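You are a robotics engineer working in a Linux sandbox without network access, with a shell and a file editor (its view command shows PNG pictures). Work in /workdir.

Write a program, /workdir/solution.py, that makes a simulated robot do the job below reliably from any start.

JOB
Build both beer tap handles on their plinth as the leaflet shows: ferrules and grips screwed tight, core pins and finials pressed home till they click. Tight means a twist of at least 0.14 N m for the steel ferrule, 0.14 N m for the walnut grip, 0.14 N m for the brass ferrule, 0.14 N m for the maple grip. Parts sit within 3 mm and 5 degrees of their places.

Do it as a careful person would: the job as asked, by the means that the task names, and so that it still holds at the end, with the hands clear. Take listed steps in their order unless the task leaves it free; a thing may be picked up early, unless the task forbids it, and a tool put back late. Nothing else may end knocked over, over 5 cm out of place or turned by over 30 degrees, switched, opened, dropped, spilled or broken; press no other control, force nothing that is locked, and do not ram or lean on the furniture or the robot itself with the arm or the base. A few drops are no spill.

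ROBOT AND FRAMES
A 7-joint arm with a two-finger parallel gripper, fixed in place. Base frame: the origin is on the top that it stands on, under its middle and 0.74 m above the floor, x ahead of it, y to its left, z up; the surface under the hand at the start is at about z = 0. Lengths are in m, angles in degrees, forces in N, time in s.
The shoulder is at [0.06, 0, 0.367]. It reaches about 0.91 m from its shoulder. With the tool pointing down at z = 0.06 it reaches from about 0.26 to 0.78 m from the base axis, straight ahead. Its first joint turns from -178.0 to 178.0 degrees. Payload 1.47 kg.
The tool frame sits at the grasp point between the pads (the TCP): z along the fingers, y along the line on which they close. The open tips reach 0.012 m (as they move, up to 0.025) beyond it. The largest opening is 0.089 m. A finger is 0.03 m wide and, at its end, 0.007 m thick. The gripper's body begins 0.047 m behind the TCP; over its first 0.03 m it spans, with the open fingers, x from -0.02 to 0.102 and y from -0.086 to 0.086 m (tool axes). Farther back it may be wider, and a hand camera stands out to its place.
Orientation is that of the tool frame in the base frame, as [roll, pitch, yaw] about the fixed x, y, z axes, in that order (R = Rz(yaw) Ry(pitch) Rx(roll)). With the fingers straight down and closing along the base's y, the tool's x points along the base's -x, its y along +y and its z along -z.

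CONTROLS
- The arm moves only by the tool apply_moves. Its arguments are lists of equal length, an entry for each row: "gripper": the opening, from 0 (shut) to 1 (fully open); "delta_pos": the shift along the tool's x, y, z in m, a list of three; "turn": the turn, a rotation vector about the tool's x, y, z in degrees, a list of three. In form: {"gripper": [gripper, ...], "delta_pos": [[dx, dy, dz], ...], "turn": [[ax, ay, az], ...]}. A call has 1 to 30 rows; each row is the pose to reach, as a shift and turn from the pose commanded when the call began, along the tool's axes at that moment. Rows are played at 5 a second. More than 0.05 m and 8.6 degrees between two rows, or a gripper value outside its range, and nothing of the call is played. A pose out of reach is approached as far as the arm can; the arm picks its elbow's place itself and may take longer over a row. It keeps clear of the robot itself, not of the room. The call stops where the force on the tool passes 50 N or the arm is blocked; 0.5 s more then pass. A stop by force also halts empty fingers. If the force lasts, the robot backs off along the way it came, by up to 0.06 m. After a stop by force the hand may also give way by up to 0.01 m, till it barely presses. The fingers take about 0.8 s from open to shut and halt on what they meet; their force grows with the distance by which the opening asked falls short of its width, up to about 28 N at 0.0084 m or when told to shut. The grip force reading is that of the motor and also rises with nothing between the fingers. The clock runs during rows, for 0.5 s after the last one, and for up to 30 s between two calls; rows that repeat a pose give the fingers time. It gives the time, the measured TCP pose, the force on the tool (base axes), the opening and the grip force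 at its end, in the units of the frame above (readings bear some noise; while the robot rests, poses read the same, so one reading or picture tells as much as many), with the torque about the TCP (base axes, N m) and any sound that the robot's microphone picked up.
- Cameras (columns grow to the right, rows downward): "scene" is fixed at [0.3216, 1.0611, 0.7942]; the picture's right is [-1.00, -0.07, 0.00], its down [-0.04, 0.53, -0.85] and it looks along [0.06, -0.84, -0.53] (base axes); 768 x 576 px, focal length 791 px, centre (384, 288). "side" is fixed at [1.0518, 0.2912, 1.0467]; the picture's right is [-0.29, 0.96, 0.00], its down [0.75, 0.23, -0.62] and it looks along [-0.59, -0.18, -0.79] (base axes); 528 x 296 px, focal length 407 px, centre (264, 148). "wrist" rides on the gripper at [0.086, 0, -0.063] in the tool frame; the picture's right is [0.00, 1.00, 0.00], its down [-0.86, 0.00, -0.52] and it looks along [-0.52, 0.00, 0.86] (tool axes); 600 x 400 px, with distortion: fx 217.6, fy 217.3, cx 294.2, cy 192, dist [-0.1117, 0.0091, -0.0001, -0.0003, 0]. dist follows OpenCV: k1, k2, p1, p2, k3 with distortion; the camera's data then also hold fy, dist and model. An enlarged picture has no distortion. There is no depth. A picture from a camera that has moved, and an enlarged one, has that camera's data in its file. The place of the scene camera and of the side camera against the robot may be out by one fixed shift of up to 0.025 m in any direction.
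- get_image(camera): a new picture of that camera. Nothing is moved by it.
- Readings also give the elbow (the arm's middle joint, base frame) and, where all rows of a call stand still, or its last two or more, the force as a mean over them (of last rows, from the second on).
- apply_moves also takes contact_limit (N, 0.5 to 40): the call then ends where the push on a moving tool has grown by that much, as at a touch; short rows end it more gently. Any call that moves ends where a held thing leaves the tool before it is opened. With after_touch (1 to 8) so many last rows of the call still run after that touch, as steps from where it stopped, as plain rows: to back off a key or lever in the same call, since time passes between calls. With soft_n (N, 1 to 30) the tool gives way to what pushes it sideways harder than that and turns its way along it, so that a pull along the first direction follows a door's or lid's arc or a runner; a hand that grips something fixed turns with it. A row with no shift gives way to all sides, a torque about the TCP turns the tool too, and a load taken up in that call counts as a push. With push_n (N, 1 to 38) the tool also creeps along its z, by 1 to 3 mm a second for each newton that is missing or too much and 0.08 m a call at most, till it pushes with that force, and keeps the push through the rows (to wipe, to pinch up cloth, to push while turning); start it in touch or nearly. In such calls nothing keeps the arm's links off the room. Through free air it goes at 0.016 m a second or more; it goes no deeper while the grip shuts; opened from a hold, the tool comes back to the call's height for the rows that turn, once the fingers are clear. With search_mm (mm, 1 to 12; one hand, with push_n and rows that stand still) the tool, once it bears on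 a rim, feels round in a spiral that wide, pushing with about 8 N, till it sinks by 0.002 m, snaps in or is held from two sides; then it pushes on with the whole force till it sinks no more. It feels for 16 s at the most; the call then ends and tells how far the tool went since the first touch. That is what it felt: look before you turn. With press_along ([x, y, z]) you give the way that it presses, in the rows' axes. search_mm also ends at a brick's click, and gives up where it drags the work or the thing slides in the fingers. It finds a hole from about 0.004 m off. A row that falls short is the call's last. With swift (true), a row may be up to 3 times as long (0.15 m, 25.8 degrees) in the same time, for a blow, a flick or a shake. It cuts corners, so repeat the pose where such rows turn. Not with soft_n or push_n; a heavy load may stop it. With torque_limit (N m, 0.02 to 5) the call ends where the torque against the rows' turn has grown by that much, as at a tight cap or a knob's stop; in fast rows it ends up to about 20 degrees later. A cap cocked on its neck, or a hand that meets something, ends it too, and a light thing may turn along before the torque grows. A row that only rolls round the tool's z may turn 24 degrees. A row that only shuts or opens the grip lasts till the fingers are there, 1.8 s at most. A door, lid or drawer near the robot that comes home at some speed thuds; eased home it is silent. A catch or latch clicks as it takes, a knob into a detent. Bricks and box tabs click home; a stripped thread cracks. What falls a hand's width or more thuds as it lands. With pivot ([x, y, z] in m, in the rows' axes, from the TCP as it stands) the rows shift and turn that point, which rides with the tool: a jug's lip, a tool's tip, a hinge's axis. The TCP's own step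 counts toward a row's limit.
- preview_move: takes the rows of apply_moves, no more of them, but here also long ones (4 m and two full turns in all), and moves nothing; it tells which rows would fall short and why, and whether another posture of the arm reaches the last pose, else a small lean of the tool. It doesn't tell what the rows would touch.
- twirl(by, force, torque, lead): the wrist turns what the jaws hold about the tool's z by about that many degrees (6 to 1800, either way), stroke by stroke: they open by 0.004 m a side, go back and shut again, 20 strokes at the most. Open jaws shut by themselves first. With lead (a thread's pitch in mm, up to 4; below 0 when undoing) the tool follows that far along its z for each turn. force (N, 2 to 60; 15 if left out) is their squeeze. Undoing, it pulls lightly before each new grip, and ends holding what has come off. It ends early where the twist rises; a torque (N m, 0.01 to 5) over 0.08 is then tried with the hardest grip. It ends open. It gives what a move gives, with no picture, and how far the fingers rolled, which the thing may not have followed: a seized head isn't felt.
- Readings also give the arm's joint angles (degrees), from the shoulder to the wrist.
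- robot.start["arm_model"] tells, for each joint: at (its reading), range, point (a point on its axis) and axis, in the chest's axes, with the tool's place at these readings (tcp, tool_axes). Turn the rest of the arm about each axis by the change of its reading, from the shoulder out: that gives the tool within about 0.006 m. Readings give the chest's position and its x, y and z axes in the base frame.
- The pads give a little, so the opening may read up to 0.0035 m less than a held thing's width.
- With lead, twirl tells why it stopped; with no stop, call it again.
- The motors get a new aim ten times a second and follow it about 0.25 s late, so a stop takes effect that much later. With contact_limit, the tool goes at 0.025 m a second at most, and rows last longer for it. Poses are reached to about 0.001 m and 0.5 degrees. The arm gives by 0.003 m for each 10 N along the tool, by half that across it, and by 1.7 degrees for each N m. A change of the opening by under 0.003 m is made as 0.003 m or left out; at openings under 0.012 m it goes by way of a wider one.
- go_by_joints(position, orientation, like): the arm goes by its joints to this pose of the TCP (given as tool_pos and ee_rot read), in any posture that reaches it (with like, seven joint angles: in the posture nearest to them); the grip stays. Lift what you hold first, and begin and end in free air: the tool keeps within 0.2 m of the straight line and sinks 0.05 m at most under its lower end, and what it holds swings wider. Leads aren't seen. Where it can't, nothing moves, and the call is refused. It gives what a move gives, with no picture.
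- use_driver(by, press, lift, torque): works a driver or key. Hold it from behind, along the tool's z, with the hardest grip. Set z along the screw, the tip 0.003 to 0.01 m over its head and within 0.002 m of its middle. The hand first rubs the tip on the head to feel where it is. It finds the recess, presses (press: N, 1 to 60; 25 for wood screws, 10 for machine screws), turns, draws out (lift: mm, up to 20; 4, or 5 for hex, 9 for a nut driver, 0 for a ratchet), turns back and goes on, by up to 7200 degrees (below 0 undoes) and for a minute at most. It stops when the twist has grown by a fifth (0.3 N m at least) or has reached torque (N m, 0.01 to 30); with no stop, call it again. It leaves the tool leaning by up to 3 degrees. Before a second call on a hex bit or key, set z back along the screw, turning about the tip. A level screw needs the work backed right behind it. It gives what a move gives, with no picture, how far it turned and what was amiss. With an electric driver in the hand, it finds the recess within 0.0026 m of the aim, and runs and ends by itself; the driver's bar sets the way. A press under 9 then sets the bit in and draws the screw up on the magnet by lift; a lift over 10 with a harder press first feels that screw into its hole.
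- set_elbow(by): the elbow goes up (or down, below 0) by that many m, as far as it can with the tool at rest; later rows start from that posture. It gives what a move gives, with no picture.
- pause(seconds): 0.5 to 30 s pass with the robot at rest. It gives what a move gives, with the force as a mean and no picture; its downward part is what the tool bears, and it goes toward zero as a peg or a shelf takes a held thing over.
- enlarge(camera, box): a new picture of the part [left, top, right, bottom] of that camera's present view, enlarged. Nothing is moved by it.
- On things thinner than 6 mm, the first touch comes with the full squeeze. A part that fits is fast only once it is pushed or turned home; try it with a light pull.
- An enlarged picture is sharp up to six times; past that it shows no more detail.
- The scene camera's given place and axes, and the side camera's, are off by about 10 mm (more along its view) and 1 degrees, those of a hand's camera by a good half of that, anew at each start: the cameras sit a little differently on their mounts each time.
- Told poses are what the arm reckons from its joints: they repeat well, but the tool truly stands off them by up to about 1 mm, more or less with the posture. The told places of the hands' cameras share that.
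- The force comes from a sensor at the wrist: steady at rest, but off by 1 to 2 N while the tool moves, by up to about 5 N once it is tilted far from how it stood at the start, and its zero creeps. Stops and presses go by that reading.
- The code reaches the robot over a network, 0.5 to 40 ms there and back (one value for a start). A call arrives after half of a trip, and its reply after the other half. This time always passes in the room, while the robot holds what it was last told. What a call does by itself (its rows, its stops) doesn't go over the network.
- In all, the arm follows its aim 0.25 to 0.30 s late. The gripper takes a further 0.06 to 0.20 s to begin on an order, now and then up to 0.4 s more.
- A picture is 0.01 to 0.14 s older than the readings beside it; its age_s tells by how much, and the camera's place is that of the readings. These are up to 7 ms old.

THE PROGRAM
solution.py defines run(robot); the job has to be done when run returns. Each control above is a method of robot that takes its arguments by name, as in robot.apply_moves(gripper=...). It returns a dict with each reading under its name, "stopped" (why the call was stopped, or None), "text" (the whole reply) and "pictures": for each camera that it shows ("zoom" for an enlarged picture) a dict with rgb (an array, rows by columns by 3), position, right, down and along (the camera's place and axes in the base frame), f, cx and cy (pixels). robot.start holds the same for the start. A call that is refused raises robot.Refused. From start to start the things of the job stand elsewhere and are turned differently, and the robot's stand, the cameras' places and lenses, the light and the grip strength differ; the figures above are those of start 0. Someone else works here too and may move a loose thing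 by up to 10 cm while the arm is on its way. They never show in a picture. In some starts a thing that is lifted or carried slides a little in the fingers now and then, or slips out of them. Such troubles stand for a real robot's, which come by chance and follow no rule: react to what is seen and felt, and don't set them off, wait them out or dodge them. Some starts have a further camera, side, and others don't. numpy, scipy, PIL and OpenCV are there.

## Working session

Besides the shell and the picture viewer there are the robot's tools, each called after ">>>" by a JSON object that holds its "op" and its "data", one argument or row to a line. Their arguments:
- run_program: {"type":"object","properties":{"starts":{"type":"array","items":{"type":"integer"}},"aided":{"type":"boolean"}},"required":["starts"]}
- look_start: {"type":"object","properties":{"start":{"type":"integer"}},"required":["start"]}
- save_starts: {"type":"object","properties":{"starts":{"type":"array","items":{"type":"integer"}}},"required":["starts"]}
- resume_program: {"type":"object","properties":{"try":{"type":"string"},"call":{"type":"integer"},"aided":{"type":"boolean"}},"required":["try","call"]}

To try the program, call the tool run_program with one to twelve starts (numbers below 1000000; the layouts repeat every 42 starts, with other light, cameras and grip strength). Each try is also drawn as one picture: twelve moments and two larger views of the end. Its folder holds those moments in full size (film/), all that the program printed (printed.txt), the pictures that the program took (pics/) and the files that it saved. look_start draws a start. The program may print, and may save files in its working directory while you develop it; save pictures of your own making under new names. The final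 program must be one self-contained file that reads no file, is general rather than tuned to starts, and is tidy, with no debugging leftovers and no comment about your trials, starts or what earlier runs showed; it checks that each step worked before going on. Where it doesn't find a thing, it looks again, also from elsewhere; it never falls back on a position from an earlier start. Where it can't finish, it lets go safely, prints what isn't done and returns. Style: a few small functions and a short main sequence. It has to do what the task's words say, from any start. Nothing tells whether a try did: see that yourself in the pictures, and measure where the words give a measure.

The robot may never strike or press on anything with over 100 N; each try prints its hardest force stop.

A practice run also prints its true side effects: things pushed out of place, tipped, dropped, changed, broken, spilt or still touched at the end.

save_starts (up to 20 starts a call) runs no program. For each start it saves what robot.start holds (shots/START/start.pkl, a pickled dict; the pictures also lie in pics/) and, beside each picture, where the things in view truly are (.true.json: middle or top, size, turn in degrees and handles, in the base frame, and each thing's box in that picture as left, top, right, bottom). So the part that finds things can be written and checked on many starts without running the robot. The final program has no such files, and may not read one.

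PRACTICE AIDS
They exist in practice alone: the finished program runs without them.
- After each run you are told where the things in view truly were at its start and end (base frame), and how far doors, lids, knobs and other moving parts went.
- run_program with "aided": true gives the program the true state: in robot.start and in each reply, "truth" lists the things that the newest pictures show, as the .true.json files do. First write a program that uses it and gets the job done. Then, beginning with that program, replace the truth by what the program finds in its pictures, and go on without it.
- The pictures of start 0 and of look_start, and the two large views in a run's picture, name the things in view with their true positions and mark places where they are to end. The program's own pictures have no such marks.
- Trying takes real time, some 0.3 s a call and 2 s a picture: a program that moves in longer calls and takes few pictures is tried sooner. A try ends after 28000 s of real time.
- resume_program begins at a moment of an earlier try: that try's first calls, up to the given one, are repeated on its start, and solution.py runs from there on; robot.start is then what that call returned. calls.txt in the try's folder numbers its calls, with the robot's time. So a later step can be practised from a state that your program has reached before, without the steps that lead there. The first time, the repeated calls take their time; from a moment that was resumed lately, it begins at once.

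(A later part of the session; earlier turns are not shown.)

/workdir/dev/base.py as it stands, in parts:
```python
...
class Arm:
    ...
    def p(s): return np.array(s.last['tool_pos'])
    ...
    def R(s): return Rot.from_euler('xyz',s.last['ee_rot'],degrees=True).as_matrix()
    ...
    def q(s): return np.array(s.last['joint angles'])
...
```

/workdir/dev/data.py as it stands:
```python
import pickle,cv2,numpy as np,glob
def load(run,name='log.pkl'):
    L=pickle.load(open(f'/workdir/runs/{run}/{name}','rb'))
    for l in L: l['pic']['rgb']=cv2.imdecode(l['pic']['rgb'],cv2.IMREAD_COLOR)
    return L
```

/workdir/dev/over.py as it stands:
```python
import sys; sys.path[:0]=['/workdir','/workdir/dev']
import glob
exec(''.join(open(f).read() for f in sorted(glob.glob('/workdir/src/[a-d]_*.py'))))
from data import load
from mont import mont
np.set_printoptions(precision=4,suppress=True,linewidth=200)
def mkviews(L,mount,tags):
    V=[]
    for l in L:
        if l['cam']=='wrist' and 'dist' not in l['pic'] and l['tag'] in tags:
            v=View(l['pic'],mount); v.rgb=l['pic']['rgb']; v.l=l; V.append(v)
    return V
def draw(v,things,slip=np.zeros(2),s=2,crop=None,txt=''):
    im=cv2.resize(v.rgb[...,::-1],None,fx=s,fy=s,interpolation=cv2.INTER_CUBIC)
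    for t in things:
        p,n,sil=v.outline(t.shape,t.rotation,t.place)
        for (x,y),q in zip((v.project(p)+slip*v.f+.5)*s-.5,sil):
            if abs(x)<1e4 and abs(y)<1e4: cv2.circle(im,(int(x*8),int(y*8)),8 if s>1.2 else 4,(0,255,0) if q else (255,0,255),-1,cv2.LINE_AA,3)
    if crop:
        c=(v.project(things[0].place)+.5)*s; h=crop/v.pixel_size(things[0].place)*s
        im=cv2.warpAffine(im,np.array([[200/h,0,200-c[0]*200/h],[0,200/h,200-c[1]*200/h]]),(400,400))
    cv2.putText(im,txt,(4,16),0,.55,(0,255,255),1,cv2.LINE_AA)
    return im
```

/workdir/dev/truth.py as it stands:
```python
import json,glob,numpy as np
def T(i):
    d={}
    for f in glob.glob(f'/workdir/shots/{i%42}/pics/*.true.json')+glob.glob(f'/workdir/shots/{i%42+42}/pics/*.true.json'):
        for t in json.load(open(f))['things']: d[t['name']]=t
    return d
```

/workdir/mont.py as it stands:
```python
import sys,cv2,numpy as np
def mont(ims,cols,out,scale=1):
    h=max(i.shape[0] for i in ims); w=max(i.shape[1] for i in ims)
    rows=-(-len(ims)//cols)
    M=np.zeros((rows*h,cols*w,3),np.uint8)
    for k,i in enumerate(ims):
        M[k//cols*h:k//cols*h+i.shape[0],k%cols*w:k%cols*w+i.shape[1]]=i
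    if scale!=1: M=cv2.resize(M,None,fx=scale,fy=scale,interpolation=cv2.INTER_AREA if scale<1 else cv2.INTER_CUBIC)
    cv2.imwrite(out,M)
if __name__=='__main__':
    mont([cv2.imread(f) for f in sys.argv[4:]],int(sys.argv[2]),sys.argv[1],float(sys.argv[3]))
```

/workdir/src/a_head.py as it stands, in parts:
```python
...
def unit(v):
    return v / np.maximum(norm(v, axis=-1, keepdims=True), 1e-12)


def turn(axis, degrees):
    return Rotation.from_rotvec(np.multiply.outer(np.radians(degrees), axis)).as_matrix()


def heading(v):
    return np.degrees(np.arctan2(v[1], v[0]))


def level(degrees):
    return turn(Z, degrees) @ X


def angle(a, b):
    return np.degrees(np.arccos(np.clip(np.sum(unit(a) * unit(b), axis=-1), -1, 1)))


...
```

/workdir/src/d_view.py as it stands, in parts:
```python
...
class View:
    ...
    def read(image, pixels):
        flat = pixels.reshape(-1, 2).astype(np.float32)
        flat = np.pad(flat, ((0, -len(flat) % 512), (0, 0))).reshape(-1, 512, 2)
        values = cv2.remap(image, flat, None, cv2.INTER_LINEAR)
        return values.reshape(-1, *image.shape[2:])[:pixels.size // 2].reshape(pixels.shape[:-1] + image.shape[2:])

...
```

View /workdir/shots/2/pics/000_scene.png

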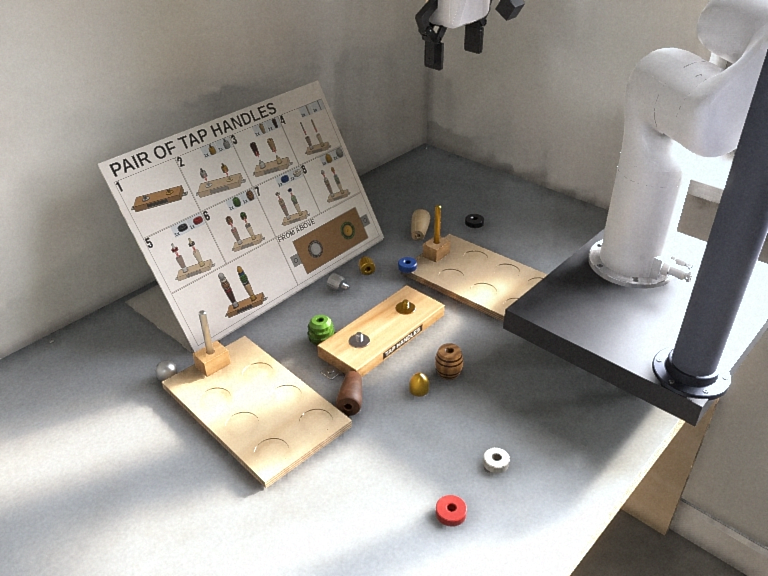

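```bash
cd /workdir; python3 - <<'E'
import sys,pickle,numpy as np; sys.path.insert(0,'dev')
from truth import T
for i in range(48):
    s=pickle.load(open(f'shots/{i}/start.pkl','rb')); t=T(i)
    c=s['pictures']['scene']; p=np.array(c['position']); a=np.array(c['along']); h=p-a*p[2]/a[2]
    try: A,B=[np.array(t[n+' core pin']['centre']) for n in('steel','brass')]
    except KeyError: print(i,'nopin'); continue
    u=(B-A)/np.linalg.norm(B-A); v=np.array([-u[1],u[0],0]); o=(A+B)/2-.08*v
    P=np.array([x['centre'] for n,x in t.items() if 'rack' not in n and 'leaf' not in n])
    az=lambda q:np.degrees(np.arctan2(q[...,1],q[...,0]-.06))
    r=lambda q:np.hypot(q[...,1],q[...,0]-.06)
    print(i,'plinth az %4.0f r %.2f | aim az %4.0f r %.2f err %.2f | parts az %4.0f %4.0f r %.2f %.2f | tool az %4.0f z %.2f'%(az(o),r(o),az(h),r(h),np.linalg.norm((h-o)[:2]),az(P).min(),az(P).max(),r(P).min(),r(P).max(),az(np.array(s['tool_pos'])),s['tool_pos'][2]), 'side' in s['pictures'])
E
```

```text
0 plinth az  -15 r 0.31 | aim az  -29 r 0.41 err 0.13 | parts az  -83   36 r 0.20 0.60 | tool az   11 z 0.33 True
1 plinth az  -11 r 0.34 | aim az    3 r 0.34 err 0.08 | parts az  -71   53 r 0.21 0.57 | tool az   17 z 0.29 True
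2 plinth az   48 r 0.40 | aim az   29 r 0.34 err 0.14 | parts az  -13   94 r 0.30 0.69 | tool az    4 z 0.35 True
3 plinth az  -20 r 0.32 | aim az  -16 r 0.31 err 0.03 | parts az  -85   20 r 0.20 0.60 | tool az  -17 z 0.32 True
4 plinth az  -22 r 0.30 | aim az  -28 r 0.40 err 0.11 | parts az  -89   17 r 0.21 0.57 | tool az    2 z 0.35 True
5 plinth az  -25 r 0.25 | aim az  -31 r 0.26 err 0.03 | parts az  -97   41 r 0.11 0.60 | tool az  -44 z 0.31 True
6 plinth az  -22 r 0.21 | aim az  -40 r 0.07 err 0.15 | parts az  -84   33 r 0.13 0.48 | tool az   21 z 0.27 True
7 plinth az   36 r 0.27 | aim az   20 r 0.25 err 0.08 | parts az  -47   83 r 0.17 0.59 | tool az   44 z 0.35 True
8 plinth az  -19 r 0.31 | aim az  -48 r 0.39 err 0.20 | parts az  -80   23 r 0.19 0.60 | tool az   18 z 0.36 True
9 plinth az  -12 r 0.34 | aim az  -20 r 0.26 err 0.08 | parts az  -84   32 r 0.20 0.59 | tool az    2 z 0.35 True
10 plinth az   67 r 0.41 | aim az   57 r 0.26 err 0.16 | parts az    8  122 r 0.20 0.74 | tool az   10 z 0.35 True
11 plinth az  -19 r 0.31 | aim az  -12 r 0.23 err 0.08 | parts az  -75   26 r 0.16 0.63 | tool az  -19 z 0.28 True
12 plinth az  -77 r 0.32 | aim az  -45 r 0.19 err 0.19 | parts az -125   20 r 0.17 0.61 | tool az  -11 z 0.32 True
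13 plinth az  -19 r 0.29 | aim az  -46 r 0.19 err 0.15 | parts az  -81   28 r 0.15 0.58 | tool az  -38 z 0.31 True
14 plinth az   30 r 0.39 | aim az   25 r 0.34 err 0.06 | parts az    6   74 r 0.17 0.77 | tool az    7 z 0.34 True
15 plinth az   33 r 0.31 | aim az   26 r 0.24 err 0.07 | parts az  -20   90 r 0.15 0.62 | tool az   -1 z 0.26 True
16 plinth az   40 r 0.47 | aim az   66 r 0.44 err 0.21 | parts az   16   89 r 0.18 0.73 | tool az   22 z 0.34 True
17 plinth az  -61 r 0.45 | aim az  -48 r 0.36 err 0.12 | parts az  -86  -23 r 0.18 0.79 | tool az  -12 z 0.32 True
18 plinth az   -8 r 0.29 | aim az  -51 r 0.27 err 0.21 | parts az  -87   27 r 0.14 0.54 | tool az   -9 z 0.34 True
19 plinth az   45 r 0.36 | aim az   56 r 0.29 err 0.10 | parts az   -5   83 r 0.25 0.64 | tool az   27 z 0.27 True
20 plinth az   45 r 0.36 | aim az   34 r 0.42 err 0.09 | parts az  -20   82 r 0.19 0.66 | tool az   22 z 0.34 True
21 plinth az  -51 r 0.43 | aim az  -24 r 0.40 err 0.20 | parts az  -80   12 r 0.14 0.73 | tool az  -15 z 0.31 True
22 plinth az  -55 r 0.37 | aim az  -26 r 0.40 err 0.20 | parts az  -79    5 r 0.19 0.78 | tool az   -2 z 0.29 True
23 plinth az   37 r 0.26 | aim az   64 r 0.12 err 0.17 | parts az  -56   69 r 0.11 0.55 | tool az   70 z 0.25 True
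24 plinth az   54 r 0.36 | aim az   52 r 0.30 err 0.06 | parts az  -12   84 r 0.26 0.72 | tool az   79 z 0.30 True
25 plinth az  -57 r 0.40 | aim az  -59 r 0.34 err 0.06 | parts az -111  -13 r 0.27 0.65 | tool az  -50 z 0.29 True
26 plinth az   -4 r 0.37 | aim az    9 r 0.23 err 0.15 | parts az  -75   40 r 0.23 0.63 | tool az  -34 z 0.33 True
27 plinth az   39 r 0.43 | aim az   46 r 0.58 err 0.17 | parts az   23   81 r 0.23 0.79 | tool az   21 z 0.36 True
28 plinth az  -62 r 0.24 | aim az  -62 r 0.14 err 0.09 | parts az -123   27 r 0.15 0.54 | tool az  -80 z 0.29 True
29 plinth az   -3 r 0.35 | aim az  -22 r 0.36 err 0.12 | parts az  -61   33 r 0.24 0.62 | tool az  -46 z 0.32 True
30 plinth az   43 r 0.48 | aim az   60 r 0.52 err 0.15 | parts az   21   87 r 0.12 0.81 | tool az   30 z 0.30 True
31 plinth az  -37 r 0.28 | aim az  -40 r 0.26 err 0.03 | parts az  -94   30 r 0.17 0.56 | tool az  -15 z 0.34 True
32 plinth az   -7 r 0.45 | aim az   21 r 0.45 err 0.22 | parts az  -44   37 r 0.22 0.80 | tool az  -26 z 0.34 True
33 plinth az  -34 r 0.25 | aim az  -36 r 0.18 err 0.08 | parts az  -91   21 r 0.17 0.49 | tool az  -22 z 0.31 True
34 plinth az   38 r 0.32 | aim az   16 r 0.32 err 0.12 | parts az  -33   76 r 0.18 0.69 | tool az   73 z 0.26 True
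35 plinth az  -28 r 0.25 | aim az  -37 r 0.23 err 0.04 | parts az  -97   25 r 0.15 0.55 | tool az   11 z 0.33 True
36 plinth az   31 r 0.39 | aim az   26 r 0.29 err 0.10 | parts az   14   81 r 0.18 0.72 | tool az   -8 z 0.30 True
37 plinth az  -10 r 0.34 | aim az  -23 r 0.25 err 0.10 | parts az  -91   33 r 0.20 0.67 | tool az  -60 z 0.34 True
38 plinth az  -11 r 0.33 | aim az    3 r 0.29 err 0.08 | parts az  -71   34 r 0.23 0.55 | tool az    5 z 0.32 True
39 plinth az  -64 r 0.45 | aim az  -31 r 0.34 err 0.25 | parts az  -76  -13 r 0.18 0.68 | tool az  -61 z 0.34 True
40 plinth az  -38 r 0.30 | aim az  -50 r 0.32 err 0.07 | parts az -106   28 r 0.27 0.54 | tool az   -6 z 0.27 True
41 plinth az   48 r 0.38 | aim az   29 r 0.27 err 0.15 | parts az  -19   81 r 0.25 0.70 | tool az   90 z 0.30 True
42 plinth az  -15 r 0.31 | aim az   -5 r 0.34 err 0.07 | parts az  -83   36 r 0.20 0.60 | tool az  -44 z 0.32 True
43 plinth az  -11 r 0.34 | aim az   17 r 0.24 err 0.17 | parts az  -71   53 r 0.21 0.57 | tool az   17 z 0.27 True
44 plinth az   48 r 0.40 | aim az   35 r 0.22 err 0.19 | parts az  -13   94 r 0.30 0.69 | tool az   77 z 0.27 True
45 plinth az  -20 r 0.32 | aim az  -34 r 0.42 err 0.14 | parts az  -85   20 r 0.20 0.60 | tool az  -53 z 0.35 True
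46 plinth az  -22 r 0.30 | aim az  -37 r 0.23 err 0.09 | parts az  -89   17 r 0.21 0.57 | tool az  -22 z 0.36 True
47 plinth az  -25 r 0.25 | aim az  -25 r 0.27 err 0.01 | parts az  -97   41 r 0.11 0.60 | tool az   -3 z 0.30 True
```

```bash
cd /workdir; python3 - <<'E'
import sys,pickle,numpy as np; sys.path.insert(0,'dev')
from scipy.spatial.transform import Rotation as Rot
np.set_printoptions(precision=4,suppress=True,linewidth=200)
for i in range(0,48,3):
    s=pickle.load(open(f'shots/{i}/start.pkl','rb'))
    w=s['pictures']['wrist']; R=Rot.from_euler('xyz',s['ee_rot'],degrees=True).as_matrix()
    print(i,s['chest position'],R.T@(np.array(w['position'])-s['tool_pos']),R.T@w['along'],w['f'],w['cx'],w['cy'],w['dist'][:2],w['rgb'].shape, s['joint angles'])
print(s.keys(), w.keys())
E
cat runs/006_start0/calls.txt | head -20
```

```text
0 [0.0001, -0.0001, 0.367] [ 0.0858 -0.0009 -0.0632] [-0.5163  0.0011  0.8564] 217.6 294.2 192.0 [-0.1117  0.0091] (400, 600, 3) [85.7, -48.7, -59.3, 134.2, -41.0, 79.4, -133.0]
3 [-0.0001, -0.0, 0.367] [ 0.0864 -0.0006 -0.0631] [-0.5177 -0.      0.8555] 217.6 294.2 192.0 [-0.1117  0.0091] (400, 600, 3) [-105.0, -53.2, 68.8, 126.9, 48.9, 82.7, 123.7]
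6 [0.0001, -0.0002, 0.3671] [ 0.0873  0.0001 -0.0633] [-0.5171  0.0005  0.856 ] 217.6 294.2 192.0 [-0.1117  0.0091] (400, 600, 3) [65.7, -30.5, -42.6, 147.5, -23.8, 58.2, -139.6]
9 [-0.0, -0.0, 0.367] [ 0.087  -0.0001 -0.0634] [-0.5173  0.0008  0.8558] 217.6 294.2 192.0 [-0.1117  0.0091] (400, 600, 3) [83.7, -40.0, -65.6, 122.8, -36.7, 79.0, -147.5]
12 [-0.0001, -0.0001, 0.367] [ 0.0861  0.0008 -0.0632] [-0.516  -0.0004  0.8565] 217.6 294.2 192.0 [-0.1117  0.0091] (400, 600, 3) [-99.4, -53.8, 68.8, 127.2, 49.3, 82.9, 129.0]
15 [0.0001, 0.0001, 0.367] [ 0.0828 -0.0001 -0.0589] [-0.516  -0.0005  0.8566] 217.6 294.2 192.0 [-0.1117  0.0091] (400, 600, 3) [82.2, -40.5, -75.3, 133.7, -43.4, 66.0, -147.8]
18 [-0.0, 0.0001, 0.3669] [ 0.0872 -0.0002 -0.0631] [-0.5172 -0.0004  0.8559] 217.6 294.2 192.0 [-0.1117  0.0091] (400, 600, 3) [-96.4, -52.3, 66.3, 124.8, 46.7, 84.9, 132.5]
21 [0.0, -0.0001, 0.367] [ 0.0855  0.001  -0.0631] [-0.5173 -0.0003  0.8558] 217.6 294.2 192.0 [-0.1117  0.0091] (400, 600, 3) [-103.9, -53.7, 69.8, 127.9, 50.0, 81.8, 124.4]
24 [-0.0001, 0.0001, 0.367] [ 0.0866 -0.0005 -0.0632] [-0.5171  0.0009  0.8559] 217.6 294.2 192.0 [-0.1117  0.0091] (400, 600, 3) [73.0, 1.1, 6.0, 119.6, -0.2, 59.3, -100.9]
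27 [-0.0, 0.0001, 0.3668] [ 0.0861 -0.0012 -0.0629] [-0.516   0.0001  0.8566] 217.6 294.2 192.0 [-0.1117  0.0091] (400, 600, 3) [75.8, -24.5, -47.8, 127.2, -18.9, 70.9, -142.8]
30 [-0.0, 0.0001, 0.3671] [ 0.0859 -0.0012 -0.0631] [-0.5161 -0.0002  0.8565] 217.6 294.2 192.0 [-0.1117  0.0091] (400, 600, 3) [11.6, 4.2, 18.9, 117.5, -1.6, 58.5, -148.6]
33 [0.0002, -0.0001, 0.367] [ 0.0869  0.0006 -0.0629] [-0.5162 -0.0008  0.8565] 217.6 294.2 192.0 [-0.1117  0.0091] (400, 600, 3) [-46.4, -7.5, 23.7, 127.6, 3.5, 59.3, 155.2]
36 [0.0002, -0.0001, 0.3672] [ 0.087  -0.0006 -0.0631] [-0.5164 -0.      0.8564] 217.6 294.2 192.0 [-0.1117  0.0091] (400, 600, 3) [-95.6, -52.2, 70.8, 129.1, 49.4, 79.3, 132.6]
39 [0.0001, 0.0002, 0.3669] [ 0.0869 -0.0003 -0.0629] [-0.5181  0.0002  0.8554] 217.6 294.2 192.0 [-0.1117  0.0091] (400, 600, 3) [-60.3, 3.5, -0.6, 110.6, -0.1, 66.0, 119.1]
42 [-0.0001, 0.0, 0.3669] [ 0.0856 -0.0009 -0.0633] [-0.5176  0.0002  0.8556] 217.6 294.2 192.0 [-0.1117  0.0091] (400, 600, 3) [-49.2, -17.3, 5.2, 135.4, 1.7, 61.8, 135.0]
45 [-0.0001, 0.0, 0.367] [ 0.0862  0.001  -0.0634] [-0.5167 -0.0005  0.8561] 217.6 294.2 192.0 [-0.1117  0.0091] (400, 600, 3) [-58.5, -12.3, 5.1, 125.3, 1.2, 66.8, 126.0]
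dict_keys(['stopped', 'text', 'clock', 'tool_pos', 'ee_rot', 'force', 'ft_torque', 'grip_width', 'grasp_force', 'joint angles', 'elbow', 'chest position', 'chest axes', 'pictures', 'arm_model']) dict_keys(['position', 'right', 'down', 'along', 'f', 'cx', 'cy', 'fy', 'dist', 'model', 'age_s', 'rgb'])
1 1.0 s apply_moves
2 4.5 s go_by_joints
3 4.5 s get_image
4 4.5 s enlarge
5 6.3 s go_by_joints
6 7.3 s pause
7 7.4 s enlarge
8 9.5 s go_by_joints
9 10.5 s pause
10 10.5 s enlarge
11 12.0 s go_by_joints
12 13.0 s pause
13 13.1 s enlarge
14 15.2 s go_by_joints
15 16.2 s pause
16 16.3 s enlarge
17 17.5 s go_by_joints
18 18.5 s pause
19 18.5 s enlarge
20 20.3 s go_by_joints
```

```bash
cd /workdir; cat > src/e_arm.py <<'E'

# ---------------------------------------------------------------- the arm

SHOULDER = np.array([0.06, 0, 0.367])
OPEN = 0.0888
CAMERA = np.array([0.086, 0, -0.063])
TRAVEL_HEIGHT = 0.34


def down(yaw, tilt=0):
    """Fingers down with the camera side toward yaw; a positive tilt raises that side."""
    return turn(Z, yaw) @ np.diag([1.0, -1, -1]) @ turn(Y, tilt)


def polar(place):
    return heading(place - SHOULDER), norm((place - SHOULDER)[:2])


def from_polar(bearing, radius, height):
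    return SHOULDER * [1, 1, 0] + radius * level(bearing) + height * Z


def rotation_vector(rotation):
    return Rotation.from_matrix(rotation).as_rotvec(degrees=True)


def lean_and_roll(place, rotation):
    """A tool orientation as a lean of the fingers and a roll of the wrist, seen from the arm's bearing."""
    own = turn(Z, -polar(place)[0]) @ rotation
    lean = unit(np.cross(-Z, own[:, 2])) * angle(-Z, own[:, 2])
    return lean, heading(Rotation.from_rotvec(-lean, degrees=True).apply(own[:, 0]))


def arc(start, goal):
    """Poses from start to goal that go round the shoulder and never roll the wrist through its stop."""
    ends = np.array([np.hstack([*polar(place), place[2], *lean_and_roll(place, rotation)])
                     for place, rotation in (start, goal)])
    change = ends[1] - ends[0]
    length = norm([np.radians(change[0]) * ends[:, 1].max(), *change[1:3]])
    count = int(max(length / 0.04, (abs(change[0] + change[6]) + norm(change[3:6])) / 8)) + 1
    return [(from_polar(*v[:3]), turn(Z, v[0]) @ Rotation.from_rotvec(v[3:6], degrees=True).as_matrix() @ down(v[6]))
            for v in np.linspace(*ends, count + 1)[1:]]


def line(start, goal, step=0.04):
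    """Poses along the straight way from start to goal."""
    twist = rotation_vector(start[1].T @ goal[1])
    count = int(max(norm(goal[0] - start[0]) / step, norm(twist) / 8)) + 1
    return [(start[0] + share * (goal[0] - start[0]), start[1] @ turn(unit(twist), share * norm(twist)))
            for share in np.arange(1, count + 1) / count]


class Arm:
    def __init__(self, robot):
        self.robot, self.state = robot, robot.start
        self.opening = min(robot.start["grip_width"], OPEN)
        self.mount = np.zeros(6)

    @property
    def place(self):
        return np.array(self.state["tool_pos"])

    @property
    def rotation(self):
        return Rotation.from_euler("xyz", self.state["ee_rot"], degrees=True).as_matrix()

    @property
    def pose(self):
        return self.place, self.rotation

    @property
    def width(self):
        return self.state["grip_width"]

    def call(self, control, **arguments):
        self.state = getattr(self.robot, control)(**arguments)
        return self.state

    def rows(self, poses):
        place, rotation = self.pose
        return {"gripper": [float(np.clip(self.opening / OPEN, 0, 1))] * len(poses),
                "delta_pos": [((p - place) @ rotation).tolist() for p, _ in poses],
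                "turn": [rotation_vector(rotation.T @ r).tolist() for _, r in poses]}

    def follow(self, poses, **options):
        """Play the poses in calls of a length and a total turn that the robot takes; ends at a stop."""
        for first in range(0, len(poses), 20):
            if self.call("apply_moves", **self.rows(poses[first:first + 20]), **options)["stopped"]:
                break
        return self.state

    def move(self, place, rotation=None, step=0.04, **options):
        return self.follow(line(self.pose, (place, self.rotation if rotation is None else rotation), step), **options)

    def grip(self, opening):
        self.opening = opening
        return self.follow([self.pose])

    def picture(self, point, half):
        """An enlarged picture of the hand camera that reaches half (m) above and below the point."""
        lens = self.robot.start["pictures"]["wrist"]
        local = ((point - self.place) @ self.rotation - CAMERA) @ turn(Y, -31.1) @ turn(Z, 90)
        flat = np.clip(local[:2] / max(local[2], 0.01), -1.6, 1.6)
        square = flat @ flat
        pixel = [lens["cx"], lens["cy"]] + lens["f"] * flat * (1 + lens["dist"][0] * square + lens["dist"][1] * square ** 2)
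        reach = np.clip(lens["f"] * half / norm(local), 34, 190) * np.array([1.5, 1])
        pixel = np.clip(pixel, reach, lens["rgb"].shape[1::-1] - reach)
        box = np.r_[pixel - reach, pixel + reach].tolist()
        return self.robot.enlarge(camera="wrist", box=box)["pictures"]["zoom"]
E
cat > dev/p3.py <<'E'

import pickle, time
def view_pose(point, bearing, lean, height):
    eye = point + (height - point[2]) * (np.tan(np.radians(lean)) * level(bearing) + Z)
    yaw, radius = polar(eye)
    eye = from_polar(yaw, np.clip(radius, 0.33, 0.72), height)
    tilt = np.degrees(np.arctan2((point - eye) @ level(yaw), height - point[2])) + 15
    rotation = down(yaw, np.clip(tilt, -5, 45))
    return eye - rotation @ CAMERA, rotation
def run(robot):
    t0=time.time(); a=Arm(robot); log=[]; rng=np.random.default_rng(int(abs(robot.start['tool_pos'][0])*1e4))
    T={t['name']:t for t in robot.start['truth']}
    def snap(tag,point,half):
        try: pic=a.picture(point,half)
        except robot.Refused as e: print(tag,e); return
        log.append(dict(tag=tag,cam='wrist',pic=dict(pic,rgb=cv2.imencode('.png',pic['rgb'])[1]),p=a.place,R=a.rotation,q=a.state['joint angles'],w=a.width,el=a.state['elbow']))
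    def go(tag,p,R):
        w=arc(a.pose,(p,R)); r=a.follow(w+[w[-1]]*2)
        print(tag,np.round(a.state['joint angles']),np.round(a.state['elbow'],2),'err %.4f %.1f'%(norm(a.place-p),norm(rotation_vector(R.T@a.rotation))),r['stopped'] or '')
    s,b=[np.array(T[n+' core pin']['centre']) for n in('steel','brass')]
    u=unit(b-s); v=np.cross(Z,u); o=(s+b)/2-.08*v; o[2]=.02; ua=heading(u)
    c=robot.start['pictures']['scene']; aim=np.array(c['position'])-np.array(c['along'])*c['position'][2]/c['along'][2]
    a.opening=OPEN; a.move(a.place*[1,1,0]+.4*Z)
    az=polar(aim)[0]; p=from_polar(az,.30,.52); R=down(az,16)
    r=a.call('go_by_joints',position=p.tolist(),orientation=Rotation.from_matrix(R).as_euler('xyz',degrees=True).tolist(),like=[az,-20,0,110,0,60,0])
    a.call('pause',seconds=.5); print(a.state['joint angles'])
    for side in(-.3,0,.3): snap('over',from_polar(az,.36,0)+side*level(az+90),.36)
    for yaw,h in((-110,.20),(0,.27),(110,.20)):
        R=down(polar(o)[0]+yaw,0); p=o*[1,1,0]+h*Z-.02*R[:,0]
        if polar(p)[1]<.22: p=from_polar(polar(p)[0],.22,h)
        go('up',p*[1,1,0]+.34*Z,R); go('plinth',p,R); snap('plinth',o,.11); go('up',p*[1,1,0]+.34*Z,R)
    for du,dv in((-.28,.08),(0,.08),(.28,.08),(.28,-.16),(0,-.16),(-.28,-.16)):
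        P=o+du*u+dv*v; inward=ua+180*(du>0)
        for bearing,lean in (((inward,22),(ua-90*np.sign(dv),15)) if du else ((ua,18),(ua+180,18))):
            go('survey',*view_pose(P,bearing,lean,.46)); snap('survey',P,.2)
    for n,t in sorted(T.items(),key=lambda k:polar(np.array(k[1]['centre']))[0]):
        if 'rack' in n or 'leaf' in n: continue
        P=np.array(t['centre'])+rng.normal(0,.004,3); base=heading(o-.05*v-P)
        for k in(-65,65): go(n,*view_pose(P,base+k,27,.41)); snap(n,P,.06 if 'pin' not in n else .08)
    log[0]['truth']=robot.start['truth']
    pickle.dump(log,open('log.pkl','wb')); print('\n'*40+'time',time.time()-t0)
E
cat src/a_head.py src/e_arm.py dev/p3.py > solution.py; python3 -c "
exec(open('solution.py').read())
print(turn(Y,-31.1)@turn(Z,90)); print(lean_and_roll(np.array([.3,.2,0]),down(50,30))); w=arc((np.array([.3,.2,.3]),down(50,30)),(np.array([.3,-.2,.3]),down(170,-10))); print(len(w),w[-1][1]-down(170,-10))"
```

```text
[[ 1.90129487e-16 -8.56267085e-01 -5.16533329e-01]
 [ 1.00000000e+00  2.22044605e-16  0.00000000e+00]
 [ 1.14693439e-16 -5.16533329e-01  8.56267085e-01]]
(array([  5.30967127, -29.52638466,   0.        ]), np.float64(10.1944289077348))
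33 [[ 3.33066907e-16  2.77555756e-17 -4.44089210e-16]
 [ 8.32667268e-17 -3.33066907e-16  4.85722573e-17]
 [ 3.88578059e-16 -8.12626846e-18  2.22044605e-16]]
```

>>> {"op": "run_program", "data": {
  "starts": [5,12,30,9],
  "aided": true
}}

```text
start 5: the program crashed; ended at 1 s after 2 calls; force stops 0; side effects: none; picture: runs/007_start5/film.png
truly, at the start (base frame, m): red collar middle [0.605, -0.119, 0.006], turned 151.0 degrees; white collar middle [0.26, 0.012, 0.006], turned 45.0 degrees; wooden barrel middle [0.289, 0.197, 0.021], turned 112.0 degrees; black collar middle [0.332, -0.165, 0.006], turned -43.0 degrees; blue collar middle [0.231, -0.26, 0.02], turned 155.0 degrees; wooden hop cone middle [0.169, -0.178, 0.022], turned 1.0 degrees; steel ferrule middle [0.407, -0.115, 0.013], turned 63.0 degrees; walnut grip middle [0.641, 0.14, 0.016], turned 31.0 degrees; steel core pin middle [0.499, 0.003, 0.063], turned 45.0 degrees; steel finial middle [0.305, 0.072, 0.015], turned -110.0 degrees; brass ferrule middle [0.16, -0.043, 0.013], turned -134.0 degrees; maple grip middle [0.02, -0.326, 0.016], turned -87.0 degrees; brass core pin middle [0.199, -0.324, 0.063], turned 49.0 degrees; brass finial middle [0.158, 0.059, 0.016], turned 152.0 degrees; tap handle leaflet middle [0.413, -0.329, 0.133], turned -136.0 degrees; hop handle rack middle [0.125, -0.26, 0.02], turned -131.0 degrees
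truly, at the end (base frame, m): red collar middle [0.605, -0.119, 0.006], turned 151.0 degrees; white collar middle [0.26, 0.012, 0.006], turned 45.0 degrees; wooden barrel middle [0.289, 0.197, 0.021], turned 112.0 degrees; black collar middle [0.332, -0.165, 0.006], turned -43.0 degrees; blue collar middle [0.231, -0.26, 0.02], turned 155.0 degrees; wooden hop cone middle [0.169, -0.178, 0.022], turned 1.0 degrees; steel ferrule middle [0.407, -0.115, 0.013], turned 63.0 degrees; walnut grip middle [0.641, 0.14, 0.016], turned 31.0 degrees; steel core pin middle [0.499, 0.003, 0.063], turned 45.0 degrees; steel finial middle [0.305, 0.072, 0.015], turned -110.0 degrees; brass ferrule middle [0.16, -0.043, 0.013], turned -134.0 degrees; maple grip middle [0.02, -0.326, 0.016], turned -87.0 degrees; brass core pin middle [0.199, -0.324, 0.063], turned 49.0 degrees; brass finial middle [0.158, 0.059, 0.016], turned 152.0 degrees; tap handle leaflet middle [0.413, -0.329, 0.133], turned -136.0 degrees; hop handle rack middle [0.125, -0.26, 0.02], turned -131.0 degrees
Traceback (most recent call last):
  File "solution.py", line 186, in run
    r=a.call('go_by_joints',position=p.tolist(),orientation=Rotation.from_matrix(R).as_euler('xyz',degrees=True).tolist(),like=[az,-20,0,110,0,60,0])
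  File "solution.py", line 128, in call
    self.state = getattr(self.robot, control)(**arguments)
                 ~~~~~~~~~~~~~~~~~~~~~~~~~~~~^^^^^^^^^^^^^
Refused: it found no way there; nothing moved

start 12: the program crashed; ended at 1 s after 2 calls; force stops 0; side effects: none; picture: runs/007_start12/film.png
truly, at the start (base frame, m): red collar middle [0.232, 0.063, 0.006], turned -102.0 degrees; white collar middle [-0.028, -0.172, 0.006], turned -129.0 degrees; wooden barrel middle [0.332, -0.031, 0.021], turned -60.0 degrees; black collar middle [0.039, -0.199, 0.006], turned -103.0 degrees; blue collar middle [-0.154, -0.308, 0.006], turned 141.0 degrees; wooden hop cone middle [0.143, -0.425, 0.021], turned 48.0 degrees; steel ferrule middle [0.422, -0.25, 0.013], turned -72.0 degrees; walnut grip middle [0.199, -0.093, 0.03], turned -37.0 degrees; steel core pin middle [0.313, -0.211, 0.063], turned 44.0 degrees; steel finial middle [0.232, -0.403, 0.015], turned -46.0 degrees; brass ferrule middle [0.08, -0.603, 0.013], turned 80.0 degrees; maple grip middle [0.065, -0.438, 0.028], turned -72.0 degrees; brass core pin middle [0.071, -0.508, 0.063], turned 50.0 degrees; brass finial middle [0.015, -0.613, 0.016], turned 137.0 degrees; barrel handle rack middle [0.245, -0.141, 0.02], turned -136.0 degrees
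truly, at the end (base frame, m): red collar middle [0.232, 0.063, 0.006], turned -102.0 degrees; white collar middle [-0.028, -0.172, 0.006], turned -129.0 degrees; wooden barrel middle [0.332, -0.031, 0.021], turned -60.0 degrees; black collar middle [0.039, -0.199, 0.006], turned -103.0 degrees; blue collar middle [-0.154, -0.308, 0.006], turned 141.0 degrees; wooden hop cone middle [0.143, -0.425, 0.021], turned 48.0 degrees; steel ferrule middle [0.422, -0.25, 0.013], turned -72.0 degrees; walnut grip middle [0.199, -0.093, 0.03], turned -37.0 degrees; steel core pin middle [0.313, -0.211, 0.063], turned 44.0 degrees; steel finial middle [0.232, -0.403, 0.015], turned -46.0 degrees; brass ferrule middle [0.08, -0.603, 0.013], turned 80.0 degrees; maple grip middle [0.065, -0.438, 0.028], turned -72.0 degrees; brass core pin middle [0.071, -0.508, 0.063], turned 50.0 degrees; brass finial middle [0.015, -0.613, 0.016], turned 137.0 degrees; barrel handle rack middle [0.245, -0.141, 0.02], turned -136.0 degrees
Traceback (most recent call last):
  File "solution.py", line 186, in run
    r=a.call('go_by_joints',position=p.tolist(),orientation=Rotation.from_matrix(R).as_euler('xyz',degrees=True).tolist(),like=[az,-20,0,110,0,60,0])
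  File "solution.py", line 128, in call
    self.state = getattr(self.robot, control)(**arguments)
                 ~~~~~~~~~~~~~~~~~~~~~~~~~~~~^^^^^^^^^^^^^
Refused: it found no way there; nothing moved

start 30: the program ran to its end; ended at 136 s after 98 calls; force stops 0; side effects: none; picture: runs/007_start30/film.png
truly, at the start (base frame, m): red collar middle [0.24, 0.363, 0.02], turned -172.0 degrees; white collar middle [0.168, 0.049, 0.006], turned -123.0 degrees; wooden barrel middle [0.296, 0.195, 0.021], turned -10.0 degrees; black collar middle [0.788, 0.357, 0.006], turned -63.0 degrees; blue collar middle [0.439, 0.214, 0.006], turned 90.0 degrees; wooden hop cone middle [0.419, 0.409, 0.021], turned -147.0 degrees; steel ferrule middle [0.077, 0.386, 0.013], turned -104.0 degrees; walnut grip middle [0.349, 0.218, 0.016], turned -106.0 degrees; steel core pin middle [0.178, 0.418, 0.063], turned -179.0 degrees; steel finial middle [0.362, 0.17, 0.015], turned -64.0 degrees; brass ferrule middle [0.555, 0.263, 0.013], turned 99.0 degrees; maple grip middle [0.786, 0.273, 0.016], turned -10.0 degrees; brass core pin middle [0.645, 0.4, 0.063], turned 180.0 degrees; brass finial middle [0.484, 0.385, 0.016], turned 69.0 degrees; hop handle rack middle [0.645, 0.302, 0.02], turned 0.0 degrees; tap handle leaflet middle [0.455, 0.574, 0.133], turned -1.0 degrees
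truly, at the end (base frame, m): red collar middle [0.24, 0.363, 0.02], turned -172.0 degrees; white collar middle [0.168, 0.049, 0.006], turned -123.0 degrees; wooden barrel middle [0.296, 0.195, 0.021], turned -10.0 degrees; black collar middle [0.788, 0.357, 0.006], turned -63.0 degrees; blue collar middle [0.439, 0.214, 0.006], turned 90.0 degrees; wooden hop cone middle [0.419, 0.409, 0.021], turned -147.0 degrees; steel ferrule middle [0.077, 0.386, 0.013], turned -104.0 degrees; walnut grip middle [0.349, 0.218, 0.016], turned -106.0 degrees; steel core pin middle [0.178, 0.418, 0.063], turned -179.0 degrees; steel finial middle [0.362, 0.17, 0.015], turned -64.0 degrees; brass ferrule middle [0.555, 0.263, 0.013], turned 99.0 degrees; maple grip middle [0.786, 0.273, 0.016], turned -10.0 degrees; brass core pin middle [0.645, 0.4, 0.063], turned 180.0 degrees; brass finial middle [0.484, 0.385, 0.016], turned 69.0 degrees; barrel handle rack middle [0.179, 0.32, 0.02], turned 1.0 degrees; tap handle leaflet middle [0.455, 0.574, 0.133], turned -1.0 degrees
140.  18.  91. -23.] [-0.11 -0.11  0.58] err 0.0003 0.1 
maple grip [ 15.  26.  25.  92. -15.  46.   9.] [0.22 0.06 0.61] err 0.0010 0.4 
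maple grip [ -8.  10.  17. 122.  -6.  18.   4.] [ 0.16 -0.    0.65] err 0.0019 0.5 
white collar [-14. -45.   8. 148.   5.  81.  -5.] [-0.1   0.05  0.61] err 0.0009 0.4 
white collar [ 33. -55.  33. 146.  24.  89. -29.] [-0.14 -0.09  0.57] err 0.0008 0.4 
black collar [  8.  28.  40.  96. -29.  39.  18.] [0.23 0.06 0.61] err 0.0018 0.5 
black collar [-16.  22.  31. 104. -21.  30.  14.] [ 0.22 -0.02  0.62] err 0.0018 0.1 
brass ferrule [  2.  19.  52.  98. -16.  69.  11.] [0.18 0.04 0.63] err 0.0017 0.4 
brass ferrule [ -5. -42.  24. 167.  37.  22. -26.] [-0.1   0.04  0.62] err 0.0003 0.4 
steel finial [-22.  -2.  41. 114.   2.  73.  -2.] [0.1  0.02 0.66] err 0.0015 0.1 
steel finial [ 18. -58.  34. 153.  31.  76. -30.] [-0.16 -0.04  0.56] err 0.0010 0.2 
blue collar [ -4.  26.  53.  88. -20.  81.  13.] [0.22 0.03 0.62] err 0.0013 0.3 
blue collar [ 17. -74.  31. 171.  44.  58. -32.] [-0.2  -0.05  0.49] err 0.0008 0.4 
brass core pin [-82. -28. 122. 100.  32.  51. -20.] [0.08 0.17 0.61] err 0.0007 0.3 
brass core pin [-93. -21. 109. 117.  35.  36. -24.] [0.12 0.12 0.63] err 0.0005 0.4 
walnut grip [-56. -24.  65. 120.  21.  76. -18.] [0.05 0.11 0.64] err 0.0010 0.5 
walnut grip [-10. -33.  60. 125.  27.  79. -24.] [-0.07  0.07  0.63] err 0.0009 0.1 
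wooden barrel [-34. -30.  40. 132.  18.  77. -17.] [-0.01  0.09  0.64] err 0.0006 0.1 
wooden barrel [  2. -36.  50. 131.  25.  80. -24.] [-0.09  0.04  0.63] err 0.0003 0.1 
brass finial [ 10. -32.  50. 146.  42.  39. -30.] [-0.07  0.02  0.63] err 0.0002 0.3 
brass finial [-30.  -8.  51. 125.   8.  48.  -6.] [0.08 0.04 0.66] err 0.0015 0.2 
wooden hop cone [ 31. -57.  40. 169.  61.  36. -41.] [-0.15 -0.09  0.56] err 0.0003 0.3 
wooden hop cone [-23.  17.  59. 102. -16.  69.  11.] [ 0.18 -0.    0.64] err 0.0014 0.1 
red collar [  8. -71.  30. 167.  39.  64. -30.] [-0.2  -0.01  0.51] err 0.0012 0.4 
red collar [-57. -27. 100. 101.  26.  80. -19.] [0.03 0.15 0.62] err 0.0009 0.1 
steel core pin [ 38. -78.  35. 175.  52.  54. -35.] [-0.18 -0.15  0.47] err 0.0012 0.3 
steel core pin [  1.  18.  70. 102. -16.  77.  12.] [0.17 0.05 0.64] err 0.0013 0.4 
steel ferrule [ 40. -72.  31. 167.  41.  66. -33.] [-0.16 -0.15  0.5 ] err 0.0006 0.1 
steel ferrule [ -2.   3.  78. 111.  -3.  74.   2.] [0.09 0.05 0.66] err 0.0005 0.1 








































time 136.0653190612793

start 9: the program ran to its end; ended at 138 s after 98 calls; force stops 0; side effects: none; picture: runs/007_start9/film.png
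truly, at the start (base frame, m): red collar middle [0.622, 0.19, 0.006], turned 120.0 degrees; white collar middle [0.523, 0.136, 0.02], turned -128.0 degrees; wooden barrel middle [0.367, 0.117, 0.021], turned -123.0 degrees; black collar middle [0.275, -0.218, 0.019], turned -142.0 degrees; blue collar middle [0.454, -0.116, 0.006], turned -14.0 degrees; wooden hop cone middle [0.407, -0.199, 0.021], turned -60.0 degrees; steel ferrule middle [0.301, 0.132, 0.013], turned 9.0 degrees; walnut grip middle [0.314, 0.007, 0.016], turned 40.0 degrees; steel core pin middle [0.605, 0.039, 0.063], turned 45.0 degrees; steel finial middle [0.504, 0.276, 0.015], turned -56.0 degrees; brass ferrule middle [0.087, -0.261, 0.013], turned 48.0 degrees; maple grip middle [0.213, -0.343, 0.016], turned 178.0 degrees; brass core pin middle [0.287, -0.289, 0.063], turned 36.0 degrees; brass finial middle [0.262, 0.016, 0.016], turned 116.0 degrees; barrel handle rack middle [0.535, 0.108, 0.02], turned -135.0 degrees; tap handle leaflet middle [0.578, -0.231, 0.133], turned -133.0 degrees
truly, at the end (base frame, m): red collar middle [0.622, 0.19, 0.006], turned 120.0 degrees; white collar middle [0.523, 0.136, 0.02], turned -128.0 degrees; wooden barrel middle [0.367, 0.117, 0.021], turned -123.0 degrees; black collar middle [0.275, -0.218, 0.019], turned -142.0 degrees; blue collar middle [0.454, -0.116, 0.006], turned -14.0 degrees; wooden hop cone middle [0.407, -0.199, 0.021], turned -60.0 degrees; steel ferrule middle [0.301, 0.132, 0.013], turned 9.0 degrees; walnut grip middle [0.314, 0.007, 0.016], turned 40.0 degrees; steel core pin middle [0.605, 0.039, 0.063], turned 45.0 degrees; steel finial middle [0.504, 0.276, 0.015], turned -56.0 degrees; brass ferrule middle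 [0.087, -0.261, 0.013], turned 48.0 degrees; maple grip middle [0.213, -0.343, 0.016], turned 178.0 degrees; brass core pin middle [0.287, -0.289, 0.063], turned 36.0 degrees; brass finial middle [0.262, 0.016, 0.016], turned 116.0 degrees; barrel handle rack middle [0.535, 0.108, 0.02], turned -135.0 degrees; tap handle leaflet middle [0.578, -0.231, 0.133], turned -133.0 degrees
23.  -4.  62.   3.] [ 0.05 -0.02  0.66] err 0.0012 0.2 
brass ferrule [-10. -37. -39. 137. -21.  80.  21.] [-0.09 -0.01  0.62] err 0.0011 0.1 
brass ferrule [-100.  -50.   -7.  153.   -6.   75.    6.] [0.09 0.19 0.6 ] err 0.0008 0.1 
maple grip [-66. -11.  20. 122.   4.  73.  -3.] [0.07 0.01 0.66] err 0.0009 0.3 
maple grip [-91. -63.   8. 169.  10.  54.  -8.] [0.07 0.24 0.55] err 0.0010 0.3 
brass core pin [-72. -16.  35. 125.   9.  73.  -8.] [0.08 0.05 0.66] err 0.0005 0.3 
brass core pin [-82. -64.  17. 168.  22.  57. -18.] [0.04 0.24 0.54] err 0.0006 0.4 
black collar [-78. -23.  44. 128.  15.  75. -14.] [0.08 0.09 0.65] err 0.0010 0.5 
black collar [-78. -65.  30. 158.  33.  76. -31.] [0.04 0.25 0.53] err 0.0007 0.2 
wooden hop cone [-85. -31.  66. 122.  28.  77. -24.] [0.1  0.14 0.63] err 0.0016 0.2 
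wooden hop cone [-82. -70.  29. 168.  38.  62. -31.] [0.05 0.26 0.51] err 0.0016 0.5 
blue collar [-62. -50.  56. 135.  43.  78. -36.] [0.   0.2  0.58] err 0.0011 0.4 
blue collar [-82. -73.  32. 166.  42.  68. -34.] [0.05 0.27 0.49] err 0.0011 0.4 
walnut grip [-93. -55.  33. 146.  24.  89. -29.] [0.1  0.21 0.57] err 0.0009 0.4 
walnut grip [-70. -49.  59. 128.  38.  88. -36.] [0.03 0.21 0.58] err 0.0016 0.4 
steel core pin [-19. -34.  42. 150.  39.  36. -28.] [-0.05  0.08  0.63] err 0.0011 0.1 
steel core pin [-54. -11.  37. 129.   9.  48.  -7.] [0.08 0.03 0.66] err 0.0009 0.3 
brass finial [-80. -50.  26. 147.  18.  85. -21.] [0.05 0.2  0.59] err 0.0010 0.2 
brass finial [-67. -74.  52. 134.  47. 106. -52.] [-0.01  0.27  0.48] err 0.0012 0.2 
white collar [ -59. -116.   43.  160.   80.  119.  -59.] [-0.05  0.26  0.28] err 0.0161 6.3 
white collar [-112.  -76.   64.  115.   68.  104.  -49.] [0.21 0.24 0.46] err 0.0010 0.4 
red collar [ -7. -35.  45. 153.  48.  32. -34.] [-0.07  0.05  0.63] err 0.0018 0.5 
red collar [-50.  10.  53. 109. -10.  58.   7.] [ 0.14 -0.04  0.65] err 0.0017 0.3 
wooden barrel [ -4. -64.  24. 164.  28.  65. -23.] [-0.18  0.04  0.54] err 0.0017 0.4 
wooden barrel [-28. -13.  26. 124.   6.  73.  -6.] [0.05 0.03 0.66] err 0.0004 0.3 
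steel ferrule [-19. -51.  12. 154.  10.  75. -10.] [-0.12  0.07  0.59] err 0.0011 0.3 
steel ferrule [-15. -19.  25. 128.   8.  74.  -7.] [0.02 0.03 0.66] err 0.0005 0.2 
steel finial [ 28. -57.  28. 172.  43.  34. -29.] [-0.15 -0.08  0.56] err 0.0009 0.3 
steel finial [-17.   3.  30. 111.  -2.  64.   2.] [0.13 0.01 0.66] err 0.0007 0.3 








































time 141.34975147247314
```

```bash
cd /workdir; python3 - <<'E'
import sys; sys.path.insert(0,'dev')
from over import *
L=load('007_start9')
mont([l['pic']['rgb'][...,::-1] for l in L if l['tag'] in('over','plinth')],3,'v/a.png',.85)
mont([l['pic']['rgb'][:,102:498,::-1] for l in L if l['tag'] not in('over','plinth','survey')],7,'v/b.png',.62)
E
```

```text
(no output)
```

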